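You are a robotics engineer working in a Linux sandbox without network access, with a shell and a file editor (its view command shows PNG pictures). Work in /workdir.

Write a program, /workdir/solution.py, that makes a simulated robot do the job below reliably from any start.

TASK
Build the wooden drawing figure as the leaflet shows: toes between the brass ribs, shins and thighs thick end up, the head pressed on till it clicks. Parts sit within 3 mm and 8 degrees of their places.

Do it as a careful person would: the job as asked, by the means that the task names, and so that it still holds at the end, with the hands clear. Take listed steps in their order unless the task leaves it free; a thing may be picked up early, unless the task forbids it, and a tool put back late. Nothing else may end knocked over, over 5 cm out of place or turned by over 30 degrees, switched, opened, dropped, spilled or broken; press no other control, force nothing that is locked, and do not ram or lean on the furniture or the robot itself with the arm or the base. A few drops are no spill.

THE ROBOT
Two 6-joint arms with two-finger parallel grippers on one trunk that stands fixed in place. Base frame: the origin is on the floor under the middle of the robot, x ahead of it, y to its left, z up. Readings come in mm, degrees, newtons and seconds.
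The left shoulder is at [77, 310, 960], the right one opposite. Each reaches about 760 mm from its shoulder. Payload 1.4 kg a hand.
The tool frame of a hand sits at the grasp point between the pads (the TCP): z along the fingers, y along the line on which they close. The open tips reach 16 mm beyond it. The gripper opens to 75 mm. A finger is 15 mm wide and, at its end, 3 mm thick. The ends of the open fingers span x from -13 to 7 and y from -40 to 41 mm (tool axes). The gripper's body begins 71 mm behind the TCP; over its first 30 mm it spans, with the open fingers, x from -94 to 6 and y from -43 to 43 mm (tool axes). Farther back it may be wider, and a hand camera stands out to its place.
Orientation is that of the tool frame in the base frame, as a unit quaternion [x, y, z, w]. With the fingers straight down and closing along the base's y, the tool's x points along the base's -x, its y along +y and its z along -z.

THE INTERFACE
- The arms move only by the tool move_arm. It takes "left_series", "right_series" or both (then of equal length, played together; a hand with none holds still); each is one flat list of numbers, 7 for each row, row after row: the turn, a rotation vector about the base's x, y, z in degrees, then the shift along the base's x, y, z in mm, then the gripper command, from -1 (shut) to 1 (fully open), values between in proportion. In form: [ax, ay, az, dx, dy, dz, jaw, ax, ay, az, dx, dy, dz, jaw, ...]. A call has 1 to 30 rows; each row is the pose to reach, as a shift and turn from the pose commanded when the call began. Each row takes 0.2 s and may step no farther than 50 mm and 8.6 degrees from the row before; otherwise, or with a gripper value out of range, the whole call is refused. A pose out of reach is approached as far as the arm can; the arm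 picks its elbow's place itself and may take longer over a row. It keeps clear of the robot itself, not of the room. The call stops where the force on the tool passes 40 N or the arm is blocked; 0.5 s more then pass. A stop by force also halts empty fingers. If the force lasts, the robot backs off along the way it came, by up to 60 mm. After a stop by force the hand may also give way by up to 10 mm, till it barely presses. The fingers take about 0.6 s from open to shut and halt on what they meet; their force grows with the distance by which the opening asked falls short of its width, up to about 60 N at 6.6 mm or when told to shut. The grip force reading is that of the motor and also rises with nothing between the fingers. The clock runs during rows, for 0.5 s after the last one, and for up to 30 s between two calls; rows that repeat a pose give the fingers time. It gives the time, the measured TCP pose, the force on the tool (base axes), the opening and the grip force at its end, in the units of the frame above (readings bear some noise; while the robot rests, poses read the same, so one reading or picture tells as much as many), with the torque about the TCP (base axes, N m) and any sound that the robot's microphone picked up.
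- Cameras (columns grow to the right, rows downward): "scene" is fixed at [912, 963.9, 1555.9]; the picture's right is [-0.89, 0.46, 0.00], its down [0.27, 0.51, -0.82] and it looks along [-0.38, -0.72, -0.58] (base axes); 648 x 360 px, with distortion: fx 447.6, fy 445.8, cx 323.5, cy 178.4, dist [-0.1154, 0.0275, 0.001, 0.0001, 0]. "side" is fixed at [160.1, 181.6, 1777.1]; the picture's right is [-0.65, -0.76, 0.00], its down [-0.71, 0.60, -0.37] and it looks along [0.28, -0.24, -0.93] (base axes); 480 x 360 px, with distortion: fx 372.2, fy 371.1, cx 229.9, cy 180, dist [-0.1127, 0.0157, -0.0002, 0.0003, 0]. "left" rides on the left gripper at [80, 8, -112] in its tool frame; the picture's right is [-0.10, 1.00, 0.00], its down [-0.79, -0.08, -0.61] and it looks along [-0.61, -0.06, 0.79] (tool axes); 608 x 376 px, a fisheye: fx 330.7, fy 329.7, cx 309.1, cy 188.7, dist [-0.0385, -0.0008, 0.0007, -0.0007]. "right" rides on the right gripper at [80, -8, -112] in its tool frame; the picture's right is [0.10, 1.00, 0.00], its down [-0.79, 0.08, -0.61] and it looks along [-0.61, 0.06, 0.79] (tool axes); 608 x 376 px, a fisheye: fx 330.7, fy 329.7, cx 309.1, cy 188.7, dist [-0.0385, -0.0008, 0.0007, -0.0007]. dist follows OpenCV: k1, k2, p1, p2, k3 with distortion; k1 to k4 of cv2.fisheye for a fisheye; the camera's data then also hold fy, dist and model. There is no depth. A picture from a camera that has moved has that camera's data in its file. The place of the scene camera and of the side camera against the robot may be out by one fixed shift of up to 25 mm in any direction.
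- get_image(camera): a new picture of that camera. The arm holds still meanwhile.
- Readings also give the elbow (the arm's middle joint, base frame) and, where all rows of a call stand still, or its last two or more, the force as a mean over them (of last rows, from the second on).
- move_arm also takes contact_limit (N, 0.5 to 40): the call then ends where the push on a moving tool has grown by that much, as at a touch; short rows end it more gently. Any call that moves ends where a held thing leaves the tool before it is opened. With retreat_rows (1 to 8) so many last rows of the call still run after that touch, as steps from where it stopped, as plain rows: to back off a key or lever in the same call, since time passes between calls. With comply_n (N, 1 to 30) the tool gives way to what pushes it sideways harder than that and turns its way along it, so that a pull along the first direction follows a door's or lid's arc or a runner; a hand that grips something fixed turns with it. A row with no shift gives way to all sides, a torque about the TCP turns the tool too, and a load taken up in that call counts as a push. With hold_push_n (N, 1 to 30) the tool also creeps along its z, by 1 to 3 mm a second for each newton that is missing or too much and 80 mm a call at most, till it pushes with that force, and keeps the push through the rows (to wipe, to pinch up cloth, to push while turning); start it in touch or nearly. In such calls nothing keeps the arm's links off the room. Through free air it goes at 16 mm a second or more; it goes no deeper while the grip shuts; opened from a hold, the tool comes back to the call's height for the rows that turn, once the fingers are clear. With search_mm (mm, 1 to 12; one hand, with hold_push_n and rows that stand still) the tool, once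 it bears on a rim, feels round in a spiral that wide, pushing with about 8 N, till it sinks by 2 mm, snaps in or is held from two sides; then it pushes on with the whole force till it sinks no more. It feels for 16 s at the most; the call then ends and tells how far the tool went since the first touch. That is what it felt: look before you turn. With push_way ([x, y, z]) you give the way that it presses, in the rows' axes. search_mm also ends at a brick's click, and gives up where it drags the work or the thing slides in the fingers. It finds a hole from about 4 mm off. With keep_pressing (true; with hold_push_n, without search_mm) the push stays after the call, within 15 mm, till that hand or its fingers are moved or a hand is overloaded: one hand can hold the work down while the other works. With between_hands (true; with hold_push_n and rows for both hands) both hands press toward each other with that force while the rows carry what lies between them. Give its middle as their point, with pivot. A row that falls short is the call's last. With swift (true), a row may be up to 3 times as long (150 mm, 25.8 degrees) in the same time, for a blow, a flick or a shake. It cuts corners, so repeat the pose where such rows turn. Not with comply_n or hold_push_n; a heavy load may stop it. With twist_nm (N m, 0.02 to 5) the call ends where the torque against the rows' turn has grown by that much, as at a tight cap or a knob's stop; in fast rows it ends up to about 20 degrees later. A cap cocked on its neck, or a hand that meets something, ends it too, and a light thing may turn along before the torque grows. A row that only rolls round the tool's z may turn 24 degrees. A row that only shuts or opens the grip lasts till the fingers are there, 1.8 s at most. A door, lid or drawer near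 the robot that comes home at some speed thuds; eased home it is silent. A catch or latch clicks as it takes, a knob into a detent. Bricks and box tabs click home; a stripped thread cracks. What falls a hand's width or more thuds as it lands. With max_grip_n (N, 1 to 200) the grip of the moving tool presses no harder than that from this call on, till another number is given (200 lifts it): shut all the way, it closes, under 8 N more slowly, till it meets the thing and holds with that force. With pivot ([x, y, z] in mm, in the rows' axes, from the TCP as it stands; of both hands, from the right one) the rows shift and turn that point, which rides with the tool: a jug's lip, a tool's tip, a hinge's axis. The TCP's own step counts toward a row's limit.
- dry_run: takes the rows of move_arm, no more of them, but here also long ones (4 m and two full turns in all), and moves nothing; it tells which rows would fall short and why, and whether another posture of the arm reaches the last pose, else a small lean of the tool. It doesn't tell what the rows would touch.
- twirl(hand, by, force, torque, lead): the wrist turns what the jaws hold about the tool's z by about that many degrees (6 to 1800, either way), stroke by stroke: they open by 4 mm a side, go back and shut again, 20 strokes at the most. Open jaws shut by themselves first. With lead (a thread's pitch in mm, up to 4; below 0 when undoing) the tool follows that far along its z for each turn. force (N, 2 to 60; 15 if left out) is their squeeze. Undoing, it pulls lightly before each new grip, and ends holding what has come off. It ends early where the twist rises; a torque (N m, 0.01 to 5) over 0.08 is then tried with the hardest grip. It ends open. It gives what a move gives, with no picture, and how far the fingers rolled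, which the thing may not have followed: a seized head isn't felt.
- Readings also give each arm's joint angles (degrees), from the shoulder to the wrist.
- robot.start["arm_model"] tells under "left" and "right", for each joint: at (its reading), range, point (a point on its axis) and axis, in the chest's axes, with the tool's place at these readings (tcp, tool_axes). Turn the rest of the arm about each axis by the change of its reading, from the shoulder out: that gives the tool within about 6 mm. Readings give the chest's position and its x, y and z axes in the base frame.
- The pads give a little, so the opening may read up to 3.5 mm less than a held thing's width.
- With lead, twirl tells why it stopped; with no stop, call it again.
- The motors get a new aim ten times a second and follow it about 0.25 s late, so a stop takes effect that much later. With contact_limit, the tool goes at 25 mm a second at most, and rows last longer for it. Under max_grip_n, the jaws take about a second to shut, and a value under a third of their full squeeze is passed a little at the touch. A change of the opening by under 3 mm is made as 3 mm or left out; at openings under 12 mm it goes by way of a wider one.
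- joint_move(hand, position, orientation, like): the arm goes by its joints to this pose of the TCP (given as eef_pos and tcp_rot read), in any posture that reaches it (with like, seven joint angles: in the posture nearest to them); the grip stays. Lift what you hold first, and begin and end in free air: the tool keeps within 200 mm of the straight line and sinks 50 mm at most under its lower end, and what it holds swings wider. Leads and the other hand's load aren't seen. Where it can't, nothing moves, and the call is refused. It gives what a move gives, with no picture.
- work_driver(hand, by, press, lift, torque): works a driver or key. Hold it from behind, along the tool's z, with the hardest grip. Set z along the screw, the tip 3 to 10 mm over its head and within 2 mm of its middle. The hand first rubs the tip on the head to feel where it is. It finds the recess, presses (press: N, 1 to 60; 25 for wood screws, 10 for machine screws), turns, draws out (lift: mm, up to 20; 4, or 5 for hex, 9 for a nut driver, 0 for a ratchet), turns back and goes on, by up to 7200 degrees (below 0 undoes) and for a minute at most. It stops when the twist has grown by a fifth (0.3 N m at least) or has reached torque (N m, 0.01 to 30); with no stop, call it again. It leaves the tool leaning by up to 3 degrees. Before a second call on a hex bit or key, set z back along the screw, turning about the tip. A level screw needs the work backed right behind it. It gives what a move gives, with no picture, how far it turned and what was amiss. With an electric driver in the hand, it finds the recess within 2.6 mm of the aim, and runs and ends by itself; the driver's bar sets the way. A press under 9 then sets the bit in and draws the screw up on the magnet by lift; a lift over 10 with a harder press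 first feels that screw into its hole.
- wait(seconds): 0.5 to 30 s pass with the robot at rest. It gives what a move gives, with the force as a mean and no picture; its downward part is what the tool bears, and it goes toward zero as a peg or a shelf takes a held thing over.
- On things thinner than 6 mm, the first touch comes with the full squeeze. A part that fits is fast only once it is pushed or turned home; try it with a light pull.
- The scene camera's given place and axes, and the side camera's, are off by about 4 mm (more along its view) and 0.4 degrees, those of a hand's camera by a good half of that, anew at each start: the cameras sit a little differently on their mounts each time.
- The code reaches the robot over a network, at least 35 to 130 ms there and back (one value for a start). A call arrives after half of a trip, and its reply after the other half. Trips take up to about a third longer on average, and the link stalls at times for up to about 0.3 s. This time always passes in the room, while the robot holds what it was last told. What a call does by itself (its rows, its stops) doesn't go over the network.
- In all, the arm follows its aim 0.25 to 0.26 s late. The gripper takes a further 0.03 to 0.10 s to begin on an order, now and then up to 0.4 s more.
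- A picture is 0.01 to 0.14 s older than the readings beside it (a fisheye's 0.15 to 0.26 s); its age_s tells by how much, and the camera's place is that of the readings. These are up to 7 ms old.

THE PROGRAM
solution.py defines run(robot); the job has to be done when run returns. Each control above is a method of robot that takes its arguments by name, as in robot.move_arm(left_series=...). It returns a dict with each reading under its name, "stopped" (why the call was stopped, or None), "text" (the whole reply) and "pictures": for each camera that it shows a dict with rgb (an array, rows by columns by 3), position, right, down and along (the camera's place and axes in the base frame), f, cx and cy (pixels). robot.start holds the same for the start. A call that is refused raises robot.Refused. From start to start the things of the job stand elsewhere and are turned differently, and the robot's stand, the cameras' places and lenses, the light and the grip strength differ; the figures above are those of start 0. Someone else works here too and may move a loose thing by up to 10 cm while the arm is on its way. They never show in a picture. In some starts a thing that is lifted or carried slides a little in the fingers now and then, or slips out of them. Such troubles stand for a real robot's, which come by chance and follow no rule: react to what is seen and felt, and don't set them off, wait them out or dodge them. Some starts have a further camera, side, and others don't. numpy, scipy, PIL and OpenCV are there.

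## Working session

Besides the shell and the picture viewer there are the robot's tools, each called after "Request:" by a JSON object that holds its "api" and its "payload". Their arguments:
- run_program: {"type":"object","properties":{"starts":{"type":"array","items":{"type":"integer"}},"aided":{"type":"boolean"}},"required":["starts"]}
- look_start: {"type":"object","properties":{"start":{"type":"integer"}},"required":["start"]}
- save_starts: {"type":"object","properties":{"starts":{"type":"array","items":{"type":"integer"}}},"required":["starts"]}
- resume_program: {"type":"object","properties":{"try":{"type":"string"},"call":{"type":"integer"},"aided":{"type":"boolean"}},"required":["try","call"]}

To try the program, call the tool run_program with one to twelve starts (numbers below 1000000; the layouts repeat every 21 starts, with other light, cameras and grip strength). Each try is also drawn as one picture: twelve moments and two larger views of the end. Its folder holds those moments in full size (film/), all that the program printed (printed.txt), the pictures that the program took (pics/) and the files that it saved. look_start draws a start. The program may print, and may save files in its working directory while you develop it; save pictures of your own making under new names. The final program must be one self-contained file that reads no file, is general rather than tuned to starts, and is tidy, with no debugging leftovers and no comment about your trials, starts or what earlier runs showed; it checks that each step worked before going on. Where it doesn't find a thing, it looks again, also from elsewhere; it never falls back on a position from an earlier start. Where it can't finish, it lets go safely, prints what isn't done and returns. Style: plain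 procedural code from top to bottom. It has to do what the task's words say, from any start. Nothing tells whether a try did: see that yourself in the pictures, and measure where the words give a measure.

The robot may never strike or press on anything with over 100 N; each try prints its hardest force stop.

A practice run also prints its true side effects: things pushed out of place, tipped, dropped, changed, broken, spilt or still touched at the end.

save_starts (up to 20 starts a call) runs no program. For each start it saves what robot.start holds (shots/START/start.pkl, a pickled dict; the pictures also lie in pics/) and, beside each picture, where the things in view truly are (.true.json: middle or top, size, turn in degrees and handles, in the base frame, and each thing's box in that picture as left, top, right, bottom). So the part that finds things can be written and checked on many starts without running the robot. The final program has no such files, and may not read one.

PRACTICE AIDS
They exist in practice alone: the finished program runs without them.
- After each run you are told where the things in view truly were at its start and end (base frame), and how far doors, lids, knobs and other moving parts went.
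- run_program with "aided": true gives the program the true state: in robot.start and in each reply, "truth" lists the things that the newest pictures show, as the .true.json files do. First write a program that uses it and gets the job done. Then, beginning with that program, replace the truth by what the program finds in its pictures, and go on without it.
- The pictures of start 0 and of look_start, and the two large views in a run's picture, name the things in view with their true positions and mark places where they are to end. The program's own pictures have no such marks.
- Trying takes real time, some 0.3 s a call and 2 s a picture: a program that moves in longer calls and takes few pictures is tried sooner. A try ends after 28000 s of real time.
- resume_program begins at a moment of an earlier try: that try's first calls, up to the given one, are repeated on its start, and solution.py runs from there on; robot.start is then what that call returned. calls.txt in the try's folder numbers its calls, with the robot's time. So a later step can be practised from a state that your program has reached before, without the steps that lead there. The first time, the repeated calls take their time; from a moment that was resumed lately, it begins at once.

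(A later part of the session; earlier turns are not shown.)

```bash
cd /workdir; cat src/a_geom.py src/b_arm.py
```

```text
from functools import cache
from types import SimpleNamespace

import cv2
import numpy as np
from scipy import ndimage, sparse
from scipy.spatial import ConvexHull
from scipy.spatial.transform import Rotation


# ---------------------------------------------------------------- poses (4 x 4, mm and degrees)

UP = np.array([0.0, 0.0, 1.0])


def unit(v):
    return v / (np.linalg.norm(v, axis=-1, keepdims=True) + 1e-12)


def pose(place=(0, 0, 0), turn=(0, 0, 0)):
    """A pose from a place and a rotation vector; either may be a stack."""
    place, turn = np.broadcast_arrays(np.array(place, float), np.array(turn, float))
    T = np.zeros(place.shape[:-1] + (4, 4))
    T[..., :3, :3] = Rotation.from_rotvec(turn.reshape(-1, 3), degrees=True).as_matrix().reshape(T[..., :3, :3].shape)
    T[..., :3, 3] = place
    T[..., 3, 3] = 1
    return T


def spin(axis, angle):
    return pose(turn=np.multiply.outer(np.array(angle, float), np.eye(3)["xyz".index(axis)]))


def raised(T, height):
    return pose(np.multiply.outer(np.array(height, float), UP)) @ T


def turned_about(point, turn, shift=(0, 0, 0)):
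    return pose(np.add(point, shift), turn) @ pose(np.negative(point))


def turn_of(T):
    return Rotation.from_matrix(T[..., :3, :3]).as_rotvec(degrees=True)


def heading_of(T):
    return np.degrees(np.arctan2(T[..., 1, 0], T[..., 0, 0]))


def angle(a, b):
    return np.degrees(np.arccos(np.clip((unit(a) * unit(b)).sum(-1), -1, 1)))


def inv(T):
    return np.linalg.inv(T)


def carry(T, points):
    return np.asarray(points, float) @ np.swapaxes(T[..., :3, :3], -1, -2) + (T[..., :3, 3] if np.ndim(points) == 1 else T[..., None, :3, 3])


def norm(v):
    return np.linalg.norm(v, axis=-1)


# ---------------------------------------------------------------- shapes: unions of convex pieces

def lathe(*rings, at=(0, 0, 0), sides=16):
    """Corners of a turned piece; a ring is (z, radius) or (z, radius along x, radius along y)."""
    t = np.arange(sides) * 2 * np.pi / sides
    return np.vstack([np.c_[r[1] * np.cos(t), r[-1] * np.sin(t), np.full(sides, r[0])] for r in rings]) + at


def bead(radius, height, at=(0, 0, 0)):
    return lathe(*[(z + height / 2, np.sqrt(radius ** 2 - z * z)) for z in np.linspace(-height / 2, height / 2, 7)], at=at)


def box(xs, ys, zs):
    return np.array([(x, y, z) for x in xs for y in ys for z in zs], float)


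def pin(x, half, foot, top):
    return np.vstack([box((x - half, x + half), (-half, half), (foot, top - 4)), box((x - 0.8, x + 0.8), (-0.8, 0.8), [top])])


def shape(pieces, holes=(), step=2.0, crisp=True):
    """The faces' planes, and samples along the edges with the normals of their two faces. A hole is (x, z, radius);
    crisp: whether edges show between two faces that are both in sight."""
    edges, planes, volumes = [], [], []
    for corners in pieces:
        hull = ConvexHull(corners)
        volumes.append(hull.volume)
        planes.append(hull.equations[np.unique(hull.equations.round(3) + 0.0, axis=0, return_index=True)[1]])
        for face, side in np.argwhere(hull.neighbors > np.arange(len(hull.neighbors))[:, None]):
            n1, n2 = hull.equations[[face, hull.neighbors[face, side]], :3]
            a, b = corners[np.delete(hull.simplices[face], side)]
            count = int(np.ceil(norm(b - a) / step)) if n1 @ n2 < 0.9999 else 0
            edges += [np.r_[a + (b - a) * (k + 0.5) / count, (b - a) / count, n1, n2] for k in range(count)]
    corners = np.vstack(pieces)
    middle = np.average([(piece.min(0) + piece.max(0)) / 2 for piece in pieces], 0, volumes)
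    form = SimpleNamespace(planes=np.vstack(planes), first=np.cumsum([0] + [len(p) for p in planes[:-1]]), corners=corners,
                           bounds=(corners.min(0), corners.max(0)), pieces=pieces, holes=holes, middle=middle, radius=norm(corners - middle).max())
    edges = np.array(edges)
    form.cloud = edges[np.unique(np.round(edges[:, :3] / (1.3 * step)), axis=0, return_index=True)[1], :3]
    for n1, n2 in ((slice(6, 9), slice(9, 12)), (slice(9, 12), slice(6, 9))):
        beside = edges[:, :3] + 0.1 * edges[:, n1] - 0.4 * unit(edges[:, n2] - edges[:, n1] * (edges[:, n1] * edges[:, n2]).sum(1)[:, None])
        edges = edges[distance_to(form, beside) > 0]
    sharp = list(crisp & ((edges[:, 6:9] * edges[:, 9:12]).sum(1) < 0.8))
    for x, z, radius in holes:
        ring, side = lathe((z, radius), at=(x, 0, 0), sides=12), 1 if z else -1
        edges = np.vstack([edges] + [np.r_[(a + b) / 2, b - a, side * UP, side * UP] for a, b in zip(ring, np.roll(ring, 1, 0))])
        sharp += [True] * len(ring)
    form.points, form.along, form.n1, form.n2, form.sharp = *np.split(edges, 4, axis=1), np.array(sharp)
    return form


def distance_to(form, points):
    """Signed distance of points (in the shape's frame) from the shape; a little short off its edges."""
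    height = points @ form.planes[:, :3].T + form.planes[:, 3]
    return np.maximum.reduceat(height, form.first, axis=-1).min(-1)


def hidden_by(form, points, eye, margin):
    """Which points (in the shape's frame) the shape, grown by margin, hides from the eye."""
    normals, offsets = form.planes[:, :3], form.planes[:, 3] - margin
    a = points @ normals.T + offsets
    b = eye @ normals.T + offsets - a
    t = -a / np.where(np.abs(b) < 1e-9, 1e-9, b)
    enter = np.maximum.reduceat(np.where(b < 0, t, 0), form.first, axis=1)
    leave = np.minimum.reduceat(np.where(b < 0, 1, t), form.first, axis=1)
    return (np.maximum(enter, 0) < np.minimum(leave, 1)).any(1)


# ---------------------------------------------------------------- cameras and edge fitting

def through_lens(view, points):
    x, y, z = np.moveaxis(points, -1, 0)
    r = np.sqrt(x * x + y * y) + 1e-9
    t = np.minimum(np.arctan2(r, z), 1.5)
    (k1, k2, k3, k4), (fx, fy), (cx, cy), square = list(view.dist), view.f.tolist(), view.centre.tolist(), t * t
    s = t * (1 + square * (k1 + square * (k2 + square * (k3 + square * k4)))) / r
    return np.stack([x * s * fx + cx, y * s * fy + cy], -1)


def project(view, points):
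    return through_lens(view, (points - view.T[:3, 3]) @ view.T[:3, :3])


def bearings(view, pixels):
    m = (pixels - view.centre) / view.f
    r = norm(m) + 1e-9
    t, k = r, view.dist
    for _ in range(8):
        t = r / (1 + t ** 2 * (k[0] + t ** 2 * (k[1] + t ** 2 * (k[2] + t ** 2 * k[3]))))
    return np.concatenate([m * (np.sin(t) / r)[..., None], np.cos(t)[..., None]], -1)


def sample(image, pixels):
    count = pixels.size // 2
    padded = np.zeros((count // 512 + 1, 512, 2), np.float32)
    padded.reshape(-1, 2)[:count] = pixels.reshape(-1, 2)
    values = cv2.remap(image, padded, None, cv2.INTER_LINEAR)
    return values.reshape(padded.size // 2, -1)[:count].reshape(pixels.shape[:-1] + image.shape[2:])


def tones(rgb):
    """Log brightness and two log colour ratios, so that exposure and colour cast only add a constant."""
    logs = np.log(cv2.GaussianBlur(rgb.astype(np.float32), (0, 0), 0.7) + 25)
    return cv2.transform(logs, np.array([[0.33, 0.34, 0.33], [1.3, -1.3, 0], [0.65, 0.65, -1.3]]))


def edges_seen(form, eye):
    ray = eye - form.points
    f1, f2 = (ray * form.n1).sum(1), (ray * form.n2).sum(1)
    chosen = np.flatnonzero((f1 * f2 < 0) | form.sharp & (np.minimum(f1, f2) > 0.15 * norm(eye - form.middle)))
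    return chosen[~hidden_by(form, form.points[chosen], eye, -0.25)] if len(form.first) > 1 else chosen


def in_sight(points, eyes, blockers):
    """Which points are seen from their eyes. A blocker is a shape, its pose and a margin."""
    eyes, shown = np.broadcast_to(eyes, points.shape), np.ones(len(points), bool)
    middles, way = np.array([carry(T, form.middle) for form, T, _ in blockers]).reshape(-1, 1, 3), eyes - points
    misses = norm(points + way * np.clip(((middles - points) * way).sum(-1) / (way * way).sum(1), 0, 1)[..., None] - middles)
    for (form, T, margin), miss in zip(blockers, misses):
        near = shown & (miss < form.radius + margin)
        if near.any():
            shown[near] = ~hidden_by(form, carry(inv(T), points[near]), carry(inv(T), eyes[near]), margin)
    return shown


def outline(form, T, view, blockers=()):
    """The edge samples that a view shows: points, pixels, normals in the picture and lengths in pixels."""
    chosen = edges_seen(form, carry(inv(T), view.T[:3, 3]))
    points = carry(T, form.points[chosen])
    pixels = project(view, points)
    along = project(view, points + form.along[chosen] @ T[:3, :3].T) - pixels
    shown = (norm(along) > 0.3) & (pixels > 4).all(1) & (pixels < np.array(view.tones.shape[1::-1]) - 5).all(1)
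    shown[shown] = in_sight(points[shown], view.T[:3, 3], blockers)
    return points[shown], pixels[shown], unit(along[shown, ::-1] * (1, -1)), norm(along)[shown]


def edge_profiles(view, pixels, normals, reach):
    """Edge strength along each normal, at half-pixel steps."""
    steps = np.arange(-2 * reach - 1, 2 * reach + 2) / 2
    line = pixels[:, None] + steps[:, None] * normals[:, None]
    sideways = normals[:, None, ::-1] * (1, -1)
    colours = sum(sample(view.tones, line + k * sideways) for k in (-1, 0, 1)) / 3
    return steps[1:-1], norm(colours[:, 2:] - colours[:, :-2])


def nearest_edges(view, pixels, normals, spread):
    """Offset along the normal, and weight, of the likeliest edge near each sample."""
    steps, strength = edge_profiles(view, pixels, normals, int(2 * spread + 1.5))
    before, here, after = strength[:, :-2], strength[:, 1:-1], strength[:, 2:]
    offsets = steps[1:-1] + 0.25 * np.clip((after - before) / np.maximum(2 * here - before - after, 1e-6), -1, 1)
    weights = ((here >= before) & (here > after)) * here ** 2 / (here ** 2 + 0.06 ** 2) * np.exp(-0.5 * (offsets / spread) ** 2)
    best = (np.arange(len(pixels)), weights.argmax(1))
    return offsets[best], weights[best]


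def edge_field(shades):
    """Edges as complex numbers of twice their normal's angle, near 1 in size where they are clear."""
    slope = cv2.Sobel(shades, -1, 1, 0, scale=0.125) + 1j * cv2.Sobel(shades, -1, 0, 1, scale=0.125)
    power = cv2.dilate((np.abs(slope) ** 2).sum(2), np.ones((5, 5)))
    field = (slope ** 2).sum(2) / (power + 0.025 ** 2)
    return np.dstack([field.real, field.imag]).astype(np.float32)


def edge_match(field, pixels, normals):
    nx, ny = np.moveaxis(normals, -1, 0)
    values = sample(field, pixels)
    return values[..., 0] * (nx * nx - ny * ny) + values[..., 1] * 2 * nx * ny


def pixel_rates(view, points, normals):
    """Pixels along each normal for a millimetre of shift along x, y and z."""
    return ((project(view, points + 0.01 * np.eye(3)[:, None]) - project(view, points)) * normals).sum(-1).T / 0.01


def blurred(image, sigma):
    return cv2.GaussianBlur(image, (0, 0), sigma)


def lattice(*axes):
    return np.stack(np.meshgrid(*axes, indexing="ij"), -1).reshape(-1, len(axes))


# ---------------------------------------------------------------- the arms: kinematics and servo

CHAIN = [((0, 0, 0), "z"), ((20, 0, 0), "y"), ((0, 0, 264), "y"), ((-60, 0, 245), "y"), ((0, 0, 73.9), "x"), ((0, 0, 0), "z")]
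TOOL = np.array([44, 0, 166.0])
LIMITS = np.array([(-148, -88, 2, -88, -88, -118), (148, 118, 175, 88, 88, 118)])
FRICTION = np.array([0.17, 0.38, 0.58, 0.78, 0.45, 0.35])  # degrees by which a joint trails its aim
DRAG, SAG = np.array([0, 0.055, 0, 0, 0, 0]), np.array([0, -0.02, 0, 0, 0, 0])  # what each N m of load adds to that: either way, and one way
PLAY = np.array([0.12, 0, 0, 0, 0.08, 0.04])  # degrees of backlash that the motors don't read
NEAR_ENOUGH = np.array([0.07, 0.05, 0.08, 0.1, 0.2, 0.5])  # degrees of error for which a joint isn't moved
FLEX = np.array([0, 0.04, 0.03, 0.39, 0.75, 0])  # degrees for each N m of load that the motors don't read
GIVE = np.degrees(1 / np.array([80, 80, 80, 10, 10, 10]))  # degrees for each N m by which the motors give way


def links(arm, q):
    """The frame after each joint, then the tool's."""
    frames = [arm.base]
    for k, (offset, axis) in enumerate(CHAIN):
        frames.append(frames[-1] @ pose(offset) @ spin(axis, q[..., k]))
    return frames[1:] + [frames[-1] @ pose(TOOL)]


def tool(arm, q):
    return links(arm, q)[-1]


def joints_for(arm, T):
    """Joint angles for tool poses; NaN beyond the arm's length."""
    T = inv(arm.base) @ T
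    x, y, z = np.moveaxis(carry(T, -TOOL), -1, 0)
    heading = np.degrees(np.arctan2(y, x))
    R = spin("z", -heading) @ T
    pitch = np.arctan2(-R[..., 0, 2], -R[..., 2, 2]) + np.pi
    out, up = np.hypot(x, y) - CHAIN[1][0][0] - CHAIN[4][0][2] * np.sin(pitch), z - CHAIN[4][0][2] * np.cos(pitch)
    upper, fore, crank = CHAIN[2][0][2], norm(CHAIN[3][0]), np.arctan2(-CHAIN[3][0][0], CHAIN[3][0][2])
    cosine = (out ** 2 + up ** 2 - upper ** 2 - fore ** 2) / (2 * upper * fore)
    elbow = np.arccos(np.where(np.abs(cosine) < 1, cosine, np.nan))
    shoulder = np.arctan2(out, up) - np.arctan2(fore * np.sin(elbow), upper + fore * np.cos(elbow))
    rest = [shoulder, elbow + crank, pitch - shoulder - elbow - crank, -np.arcsin(np.clip(R[..., 1, 2], -1, 1)), np.arctan2(R[..., 1, 0], R[..., 1, 1])]
    return np.stack([heading, *np.degrees(rest)], -1)


def levers(frames, point):
    """For each joint: how a degree of it moves the point (mm) and turns the tool (degrees)."""
    axes = np.stack([F[..., :3, "xyz".index(axis)] for F, (_, axis) in zip(frames, CHAIN)], -2)
    origins = np.stack([F[..., :3, 3] for F in frames[:6]], -2)
    return np.concatenate([np.cross(axes, point[..., None, :] - origins) * np.pi / 180, axes], -1)


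def loads(arm, q):
    """The torque of the arm's own weight on each joint, in N m."""
    frames = links(arm, q)
    masses = [(1, (0, 0, 132), 1.2), (2, (-30, 0, 122), 1.0), (3, (0, 0, 40), 0.85), (5, (0, 0, 66), 0.9)]
    return sum(-0.562 * kg * levers(frames, carry(frames[k], at))[..., 2] * (np.arange(6) <= k) for k, at, kg in masses)


def bend(arm, q):
    """True joint angles less those read, at the angles read."""
    return arm.offsets + arm.flex * loads(arm, q)


def as_read(arm, q):
    return q - bend(arm, q - bend(arm, q))


def joints_now(arm):
    return arm.read + bend(arm, arm.read) - PLAY * arm.way


def hand_pose(arm):
    return tool(arm, joints_now(arm))


def freedom(arm, q):
    """Degrees left to the nearest joint limit or to a nearly straight elbow; negative out of reach."""
    aim = q - arm.offsets
    room = np.minimum(aim - LIMITS[0], LIMITS[1] - aim).min(-1)
    return np.nan_to_num(np.minimum(room, (aim[..., 2] - 22) / 2), nan=-99)


def take_readings(arm, reply):
    T = pose(reply[arm.name + "_eef_pos"], Rotation.from_quat(reply[arm.name + "_tcp_rot"]).as_rotvec(degrees=True))
    arm.read, arm.width, arm.reply = joints_for(arm.nominal, T), reply[arm.name + "_width"], reply


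def camera_mount(side):
    T = np.eye(4)
    T[:3, :3] = Rotation.from_matrix([[-0.0974 * side, -0.7871, -0.6091], [0.9952, -0.077 * side, -0.0596 * side], [0, -0.612, 0.7908]]).as_matrix()
    T[:3, 3] = 79.6, 7.6 * side, -112
    return T


def new_arm(robot, name):
    side = 1 if name == "left" else -1
    chest = pose(robot.start["chest position"], Rotation.from_matrix(np.transpose(robot.start["chest axes"])).as_rotvec(degrees=True))
    arm = SimpleNamespace(robot=robot, name=name, side=side, base=chest @ pose((*robot.start["arm_model"][name]["point"][0][:2], 0)),
                          offsets=np.zeros(6), flex=FLEX, way=np.zeros(6), surplus=np.zeros(6), friction=np.array([FRICTION, FRICTION]),
                          opening=75.0, held=None, gripped=0.0, way_out=None, astray=False, mount=camera_mount(side))
    arm.nominal = SimpleNamespace(base=arm.base)
    take_readings(arm, robot.start)
    arm.aim = arm.read
    return arm


def in_steps(arm, path, pace, turn=6):
    """The joint path, divided so that no step moves the tool farther than pace or turns it by more than turn."""
    steps = [path[0]]
    for a, b in zip(path, path[1:]):
        poses = tool(arm, np.linspace(a, b, 9))
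        size = np.maximum(norm(np.diff(poses[:, :3, 3], axis=0)) / pace, norm(turn_of(poses[1:] @ inv(poses[:-1]))) / turn).max()
        steps += list(np.linspace(a, b, int(8 * size) + 2)[1:])
    return np.array(steps)


def send(arm, aims, **options):
    """Plays joint aims as rows. Tells whether all were played."""
    aims = in_steps(arm.nominal, [arm.aim, *aims], 46, 8)[1:]
    for first in range(0, len(aims), 30):
        start, poses = tool(arm.nominal, arm.aim), tool(arm.nominal, aims[first:first + 30])
        rows = np.c_[turn_of(poses @ inv(start)), poses[:, :3, 3] - start[:3, 3], np.full(len(poses), arm.opening / 37.5 - 1)]
        take_readings(arm, arm.robot.move_arm(**{arm.name + "_series": rows.ravel().tolist()}, **options))
        if arm.reply["stopped"] or "short by" in arm.reply["text"]:
            arm.aim, arm.astray = arm.read, True
            return False
        arm.aim = aims[first:first + 30][-1]
    return True


def regain_aim(arm):
    """After a stop the commanded pose is only roughly known: commands a known one."""
    arm.aim, T = arm.read, tool(arm.nominal, arm.read)
    take_readings(arm, arm.robot.joint_move(hand=arm.name, position=T[:3, 3].tolist(), orientation=Rotation.from_matrix(T[:3, :3]).as_quat().tolist(),
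                                            like=arm.reply[arm.name + "_joint angles"]))
    arm.astray = False


def trail(arm, way, load):
    return way * (np.where(way > 0, *arm.friction) + DRAG * np.abs(load)) + SAG * load


def follow(arm, path, pace=32, **options):
    """Moves through true joint angles, leading each joint by its friction; slow moves learn what that is. Tells whether the arm got there."""
    path, aims, before = in_steps(arm, [joints_now(arm), *path], pace), [], arm.read
    resting = np.ptp(path, axis=0) < NEAR_ENOUGH
    for change, wanted, load in zip(np.diff(path, axis=0) * ~resting, as_read(arm, path[1:]), loads(arm, path[1:])):
        way = np.where(np.abs(change) > 0.015, np.sign(change), arm.way)
        arm.way, arm.surplus = way, arm.surplus * (way == arm.way) * np.exp(-np.abs(change) / 6)
        lead = trail(arm, way, load) + arm.surplus
        aims += [wanted + PLAY * way + lead] if aims else [before + 0.7 * lead, wanted + PLAY * way + lead]
    done = send(arm, np.where(resting, arm.aim, aims + aims[-1:] * 2), **options)
    surplus = np.clip(arm.aim - arm.read - trail(arm, way, load), -0.5, 0.5) * (done and pace <= 10)
    lesson = 0.15 * surplus * (way * (arm.read - before) > 0.15)
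    arm.friction, arm.surplus = arm.friction + way * lesson * [way > 0, way < 0], surplus - lesson
    return done


def bear_down(arm, rest, point, forces):
    """Pushes straight down at a point with these forces in turn, from the joint aims with which the hand rests there."""
    torques = -np.outer(forces, np.degrees(levers(links(arm, joints_now(arm)), point)[:, 2]) / 1000)
    return send(arm, rest + torques * (GIVE + FLEX))
```

```bash
cd /workdir; cat src/i_work.py
```

```text
# ---------------------------------------------------------------- taking, setting down, threading and pressing

SQUEEZE = 45


def take(world, plan):
    arm, item, hand, way = plan.arm, plan.item, plan.start, way_off(plan.item.kind, plan.grip, plan.start)
    distance = item.rise if way is UP else RISE
    park(world, other_arm(world, arm))
    set_jaws(arm, plan.grip.width + SLACK)
    go(world, arm, joints_for(arm, pose(distance * way) @ hand))
    view, before, earlier, item.views = photograph(arm), middle(item), item.views, None
    seen = fit([[item]], [aligned(view, [item], standing(world), 6)] + earlier, standing(world), doubt=(1, 1, 1, 0.1, 0.1, 2), drift=1)[0]
    require(agreement([item], [seen], standing(world)) > 0.3, f"the {item.kind} has moved")
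    item.T = pose(carry(view.hand @ inv(seen.hand), middle(item)) - middle(item)) @ item.T
    hand = pose(middle(item) - before) @ hand
    note_way_out(arm, hand, distance, way)
    close_in(arm, pose(5 * way) @ hand, 1.5, way)
    require(norm(glide(arm, hand, pace=3)) < 6, f"the hand met something beside the {item.kind}")
    set_jaws(arm, 0, max_grip_n=SQUEEZE)
    if not max(plan.grip.width - 5, 1.5) < arm.width < plan.grip.width + 2:
        set_jaws(arm, max(plan.grip.width, arm.width) + SLACK)
        raise Mishap(f"the grip on the {item.kind} failed")
    aside = (inv(hand_pose(arm)) @ hand)[1, 3]
    item.in_hand, item.grip, item.lay, item.troubles = pose((0, -aside, 0)) @ inv(hand_pose(arm)) @ item.T, plan.grip, item.T, 0
    note_way_out(arm, hand, item.rise)
    arm.held, arm.gripped, item.rise, item.seat = item, arm.width, RISE, None
    world.loose, world.vacated = without_item(world.loose, item), world.vacated + [middle(item)]
    withdraw(arm)


def has_slipped(arm):
    return arm.width < 0.35 * arm.gripped


def let_go(plan, slack=SLACK):
    arm, way = plan.arm, way_off(plan.item.kind, plan.grip, plan.end)
    require(not has_slipped(arm), f"the {plan.item.kind} has slipped out", Lost)
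    set_jaws(arm, plan.grip.width + slack)
    arm.held, plan.item.lay = None, None
    if way is not UP:
        note_way_out(arm, hand_pose(arm), RISE, way)


def set_down(world, plan):
    arm, item, hand = plan.arm, plan.item, plan.end
    go(world, arm, joints_for(arm, raised(hand, RISE)))
    note_way_out(arm, hand, RISE)
    glide(arm, raised(hand, 10))
    glide(arm, raised(hand, -1), pace=3)
    let_go(plan)
    item.T, item.moves = hand @ item.in_hand, item.moves + 1
    world.loose.append(item)
    withdraw(arm)


def sight_in(world, plan):
    """Measures the held part and what it goes on with both cameras. Gives the hand's pose at the seat, and the part's way from there."""
    arm, item, seat, helper, own = plan.arm, plan.item, plan.seat, other_arm(world, plan.arm), photograph(plan.arm)
    require(not has_slipped(arm), f"the {item.kind} has slipped out", Lost)
    item.T = own.hand @ item.in_hand
    views = look_twice(world, helper, item, [own], carry(seat_pose(world, seat), lattice((-3, 3), (-3, 3), seat.lift - np.array([-1, 5, 10]))))
    park(world, helper)
    require(fit_hold(world, item, seat, views) > 0.3, f"the {item.kind} isn't seen in the hand")
    goal = nearest_fit(item, seat_pose(world, seat))
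    return goal @ inv(item.in_hand), (item.T - goal)[:3, 3]


def as_planned(plan, hand):
    return norm((hand - plan.end)[:3, 3]) < 10 and norm(turn_of(hand @ inv(plan.end))) < 10


def onto_tip(world, arm, hand):
    """Lowers the held part past the hand's pose at the tip; where it is blocked, tries again a little to the side."""
    for aim in (hand, pose(np.r_[world.dice.normal(0, 0.6, 2), 0]) @ hand):
        close_in(arm, raised(aim, 2.5), 1)
        glide(arm, raised(aim, -4), pace=3)
        if glide(arm, raised(aim, -10), pace=3)[2] < 6.5:
            return
        glide(arm, raised(hand_pose(arm), 8))
    glide(arm, raised(hand, HOVER))


def thread(world, plan):
    """Puts the held part on its rod or pin. Tells whether it did; it doesn't where the part lies in the hand otherwise than planned."""
    arm, item, lift, hand = plan.arm, plan.item, plan.seat.lift, plan.end
    go(world, arm, joints_for(arm, raised(hand, lift + HOVER)))
    note_way_out(arm, hand, lift + HOVER)
    for attempt in range(5):
        hand, off = sight_in(world, plan)
        if off[2] < lift - 4 and norm(off[:2]) < 4:
            break
        require(attempt < 4, f"the {item.kind} doesn't go on")
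        withdraw(arm)
        if not as_planned(plan, hand):
            return False
        note_way_out(arm, hand, lift + HOVER)
        onto_tip(world, arm, raised(hand, lift))
    for height in np.arange(plan.stop + 0.5, off[2], 30)[::-1]:
        if glide(arm, raised(hand, height))[2] > 5:
            break
    let_go(plan)
    return True


def press_on(world, plan):
    """Presses the held head onto the neck till it is heard to click. Tells whether it did, as thread does."""
    arm = plan.arm
    for force in (20, 26, 30):
        go(world, arm, joints_for(arm, raised(plan.end, HOVER)))
        note_way_out(arm, plan.end, RISE)
        for attempt in range(4):
            hand, off = sight_in(world, plan)
            if not as_planned(plan, hand):
                return False
            if attempt and norm(off[:2]) < 0.7 + 0.4 * attempt:
                break
            close_in(arm, raised(hand, 4), 0.7)
        glide(arm, raised(hand, -1), pace=3)
        rest, neck = arm.aim, seat_pose(world, plan.seat)[:3, 3]
        pressing = bear_down(arm, rest, neck, np.r_[np.linspace(0, force, 12), force, force])
        clicked = any(word in arm.reply.get("heard", "") for word in ("snap", "click"))
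        if pressing:
            bear_down(arm, rest, neck, np.r_[np.linspace(force, 0, 8), 0, 0])
        if clicked:
            let_go(plan, 30)
            return True
    raise Mishap("the head doesn't click")


def check_seat(world, item):
    """Makes sure that a part has sunk into its seat. One that hasn't counts as loose again."""
    arm, seat, views = nearest_arm(world, item), item.seat, []
    park(world, other_arm(world, arm))
    set_jaws(arm, 75)
    for heights in ([0], np.arange(0, seat.lift + 1, 3)):
        views = fit_figure(world, seat, look_twice(world, arm, item, views), 0.7)[1]
        goal = nearest_fit(item, seat_pose(world, seat))
        poses = raised(goal, heights)[:, None] @ spin("z", [0] if item.kind in ROUND else np.arange(-60, 61, 10))
        item.T = search(item.kind, poses, without(views, standing(world, item)), 1, 4)
        item.views = fit([[item]], views, standing(world), doubt=(2, 2, 2, 5, 5, 8), drift=0.3)[-2:]
        seen, height, turn = agreement([item], item.views, standing(world)) > 0.3, item.T[2, 3] - goal[2, 3], turn_of(item.T @ inv(nearest_fit(item, goal)))
        if seen and (height < 4 and abs(turn[2]) < 8 or item.kind == "head"):
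            item.T, item.views = item.T if item.kind in BASES else goal, None
            return
        item.T, found = goal, item.T
    world.built = without_item(world.built, item)
    require(seen, f"the {item.kind} isn't in its seat", Lost)
    item.T, item.rise = found, max(seat.lift + HOVER - height, RISE)
    world.loose.append(item)
    raise Mishap(f"the {item.kind} doesn't sit right")


def count_as_built(world, item, seat):
    item.T, item.seat = nearest_fit(item, seat_pose(world, seat)), seat
    world.built.append(item)


# ---------------------------------------------------------------- deciding what to do next

def best_plan(world, item, seats, detours):
    plans = [plan for seat in seats if (plan := plan_move(world, item, seat, detours))]
    return min(plans, key=lambda plan: plan.cost, default=None)


def examined(world, item):
    if not item.views:
        examine(world, item)
    return item


def plan_for_held(world, item, seats):
    """The held part goes on to its seat if it can and hasn't failed to twice; else it goes back on the table."""
    onward = seats if item.kind == seats[0].kind else []
    plan = item.troubles < 2 and (best_plan(world, item, onward, 0) or best_plan(world, item, onward, 1)) or plan_move(world, item, None, 0)
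    if not plan:
        item.in_hand, item.troubles = inv(item.grip.T), -1
    return plan


def plan_ahead(world):
    """A move that an upper part needs before the figure grows too tall to reach past."""
    for step in STEPS[6:8] + STEPS[9:]:
        later = foreseen(world, step)
        for item in [item for item in world.loose if item.kind == step[0].kind and item.moves < 3]:
            if not plan_move(later, examined(world, item), step[0], 0):
                if plan := plan_move(world, item, step[0], 1, later) or plan_move(world, item, step[0], 2, later):
                    return plan
    return None


def plan_for_loose(world, seats):
    """The plan for the part that gets to one of these seats with the fewest stops, else for a neighbour that is in its way."""
    items = sorted((item for item in world.loose if item.kind == seats[0].kind), key=lambda item: item.seat is None)
    require(items, f"no {seats[0].kind} is to be seen", Lost)
    items = items[:1] if items[0].seat else items
    for detours in range(3):
        for item in items:
            if plan := best_plan(world, examined(world, item), seats, detours):
                return plan
    for item in [item for item in items if not plan_move(world, item, None, 0)]:
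        for other in sorted(without_item(world.loose, item), key=lambda other: norm(middle(other) - middle(item)))[:4]:
            if plan_move(changed(world, loose=without_item(world.loose, other)), item, None, 0):
                if plan := plan_move(world, examined(world, other), None, 0):
                    return plan
    return None


def advance(world, seats):
    """Brings a part to one of these seats, or at least nearer to that."""
    if in_hands(world):
        plan = plan_for_held(world, in_hands(world)[0], seats)
    else:
        plan = seats[0].kind == "pelvis" and plan_ahead(world) or plan_for_loose(world, seats)
    require(plan, f"no grip gets a {seats[0].kind} to its place")
    if not plan.arm.held:
        take(world, plan)
    if not plan.seat:
        set_down(world, plan)
    elif (thread if plan.seat.lift else press_on)(world, plan):
        count_as_built(world, plan.item, plan.seat)
        withdraw(plan.arm)
        check_seat(world, plan.item)
        world.setbacks = 0


# ---------------------------------------------------------------- the job

def first_look(robot):
    arms = [new_arm(robot, name) for name in ("left", "right")]
    views = survey(arms)
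    calibrate(arms, views)
    world = SimpleNamespace(arms=arms, mats=level(arms, views), fixed=[], built=[], loose=[], vacated=[], refuted=[], setbacks=0, lost=False, dice=np.random.default_rng(0))
    world.table = world.mats[0].T[2, 3]
    world.leaflets = find_leaflets(world, views)
    take_stock(world, views)
    return world


def look_again(world):
    """Looks the whole table over from new places, keeping off all places to which the figure may have been moved."""
    top, views = max(carry(item.T, item.form.corners)[:, 2].max() for item in [world.stand] + world.built), []
    wary = changed(world, fixed=world.fixed + as_things([(shape([lathe((world.table, 125), (top, 125))], step=12), pose((*world.stand.T[:2, 3], 0)))]))
    for arm in world.arms:
        if not arm.held:
            set_jaws(arm, 75)
        for q in for_side(arm, SURVEY):
            q = q + world.dice.normal(0, (4, 3, 3, 4, 4, 6), (12, 6))
            q = q[freedom(arm, q) > 1]
            way = next((way for goal in q[travel_room(wary, arm, q) > 12][:2] if (way := route(wary, arm, goal)) is not None), None)
            if way is not None:
                require(follow(arm, way), f"the {arm.name} arm was stopped")
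                views.append(photograph(arm))
        park(wary, arm)
    take_stock(world, views)


def recover(world):
    """After a setback: takes the hands clear, and looks for what is lost."""
    fallen = []
    for arm in world.arms:
        take_readings(arm, arm.robot.wait(seconds=0.5))
        if arm.held and has_slipped(arm):
            arm.held.T, arm.held.lay, world.lost = hand_pose(arm) @ arm.held.in_hand, None, True
            fallen, arm.held = [arm.held], None
            set_jaws(arm, arm.gripped + SLACK)
        if arm.held:
            arm.held.troubles += 1
        withdraw(arm)
    for arm in sorted(world.arms, key=lambda arm: arm.held is not None):
        park(world, arm)
    for item in fallen:
        for seat in open_seats(world):
            if seat.kind == item.kind != "head" and norm((seat_pose(world, seat) - item.T)[:2, 3]) < 6:
                count_as_built(world, item, seat)
                check_seat(world, item)
                world.lost = False
    if world.lost:
        look_again(world)
        world.lost = False


def build(world):
    """Works through the leaflet's steps, and sees at the end that the arms are still in place."""
    for _ in range(40):
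        if not open_seats(world):
            for item in [item for item in world.built if item.kind == "arm"]:
                check_seat(world, item)
            return
        advance(world, open_seats(world))
    raise Mishap("the work gets no further")


def clear_hands(world):
    for arm in world.arms:
        if arm.held and not has_slipped(arm) and (plan := plan_move(world, arm.held, None, 0)):
            set_down(world, plan)
    for arm in world.arms:
        park(world, arm)


def run(robot):
    world, troubles = first_look(robot), (Mishap, robot.Refused, ValueError)
    for _ in range(25):
        try:
            if world.setbacks:
                recover(world)
            build(world)
            break
        except troubles as trouble:
            print("Setback:", trouble)
            world.setbacks += 1
            world.lost |= isinstance(trouble, Lost) or world.setbacks % 3 == 0
            if world.setbacks > 8:
                break
    try:
        clear_hands(world)
    except troubles as trouble:
        print("The hands aren't clear:", trouble)
    missing = [seat.kind for step in STEPS for seat in step if all(item.seat is not seat for item in world.built)]
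    print("Not done: " + ", ".join(missing) + " not in place." if missing else "The figure is built.")
```

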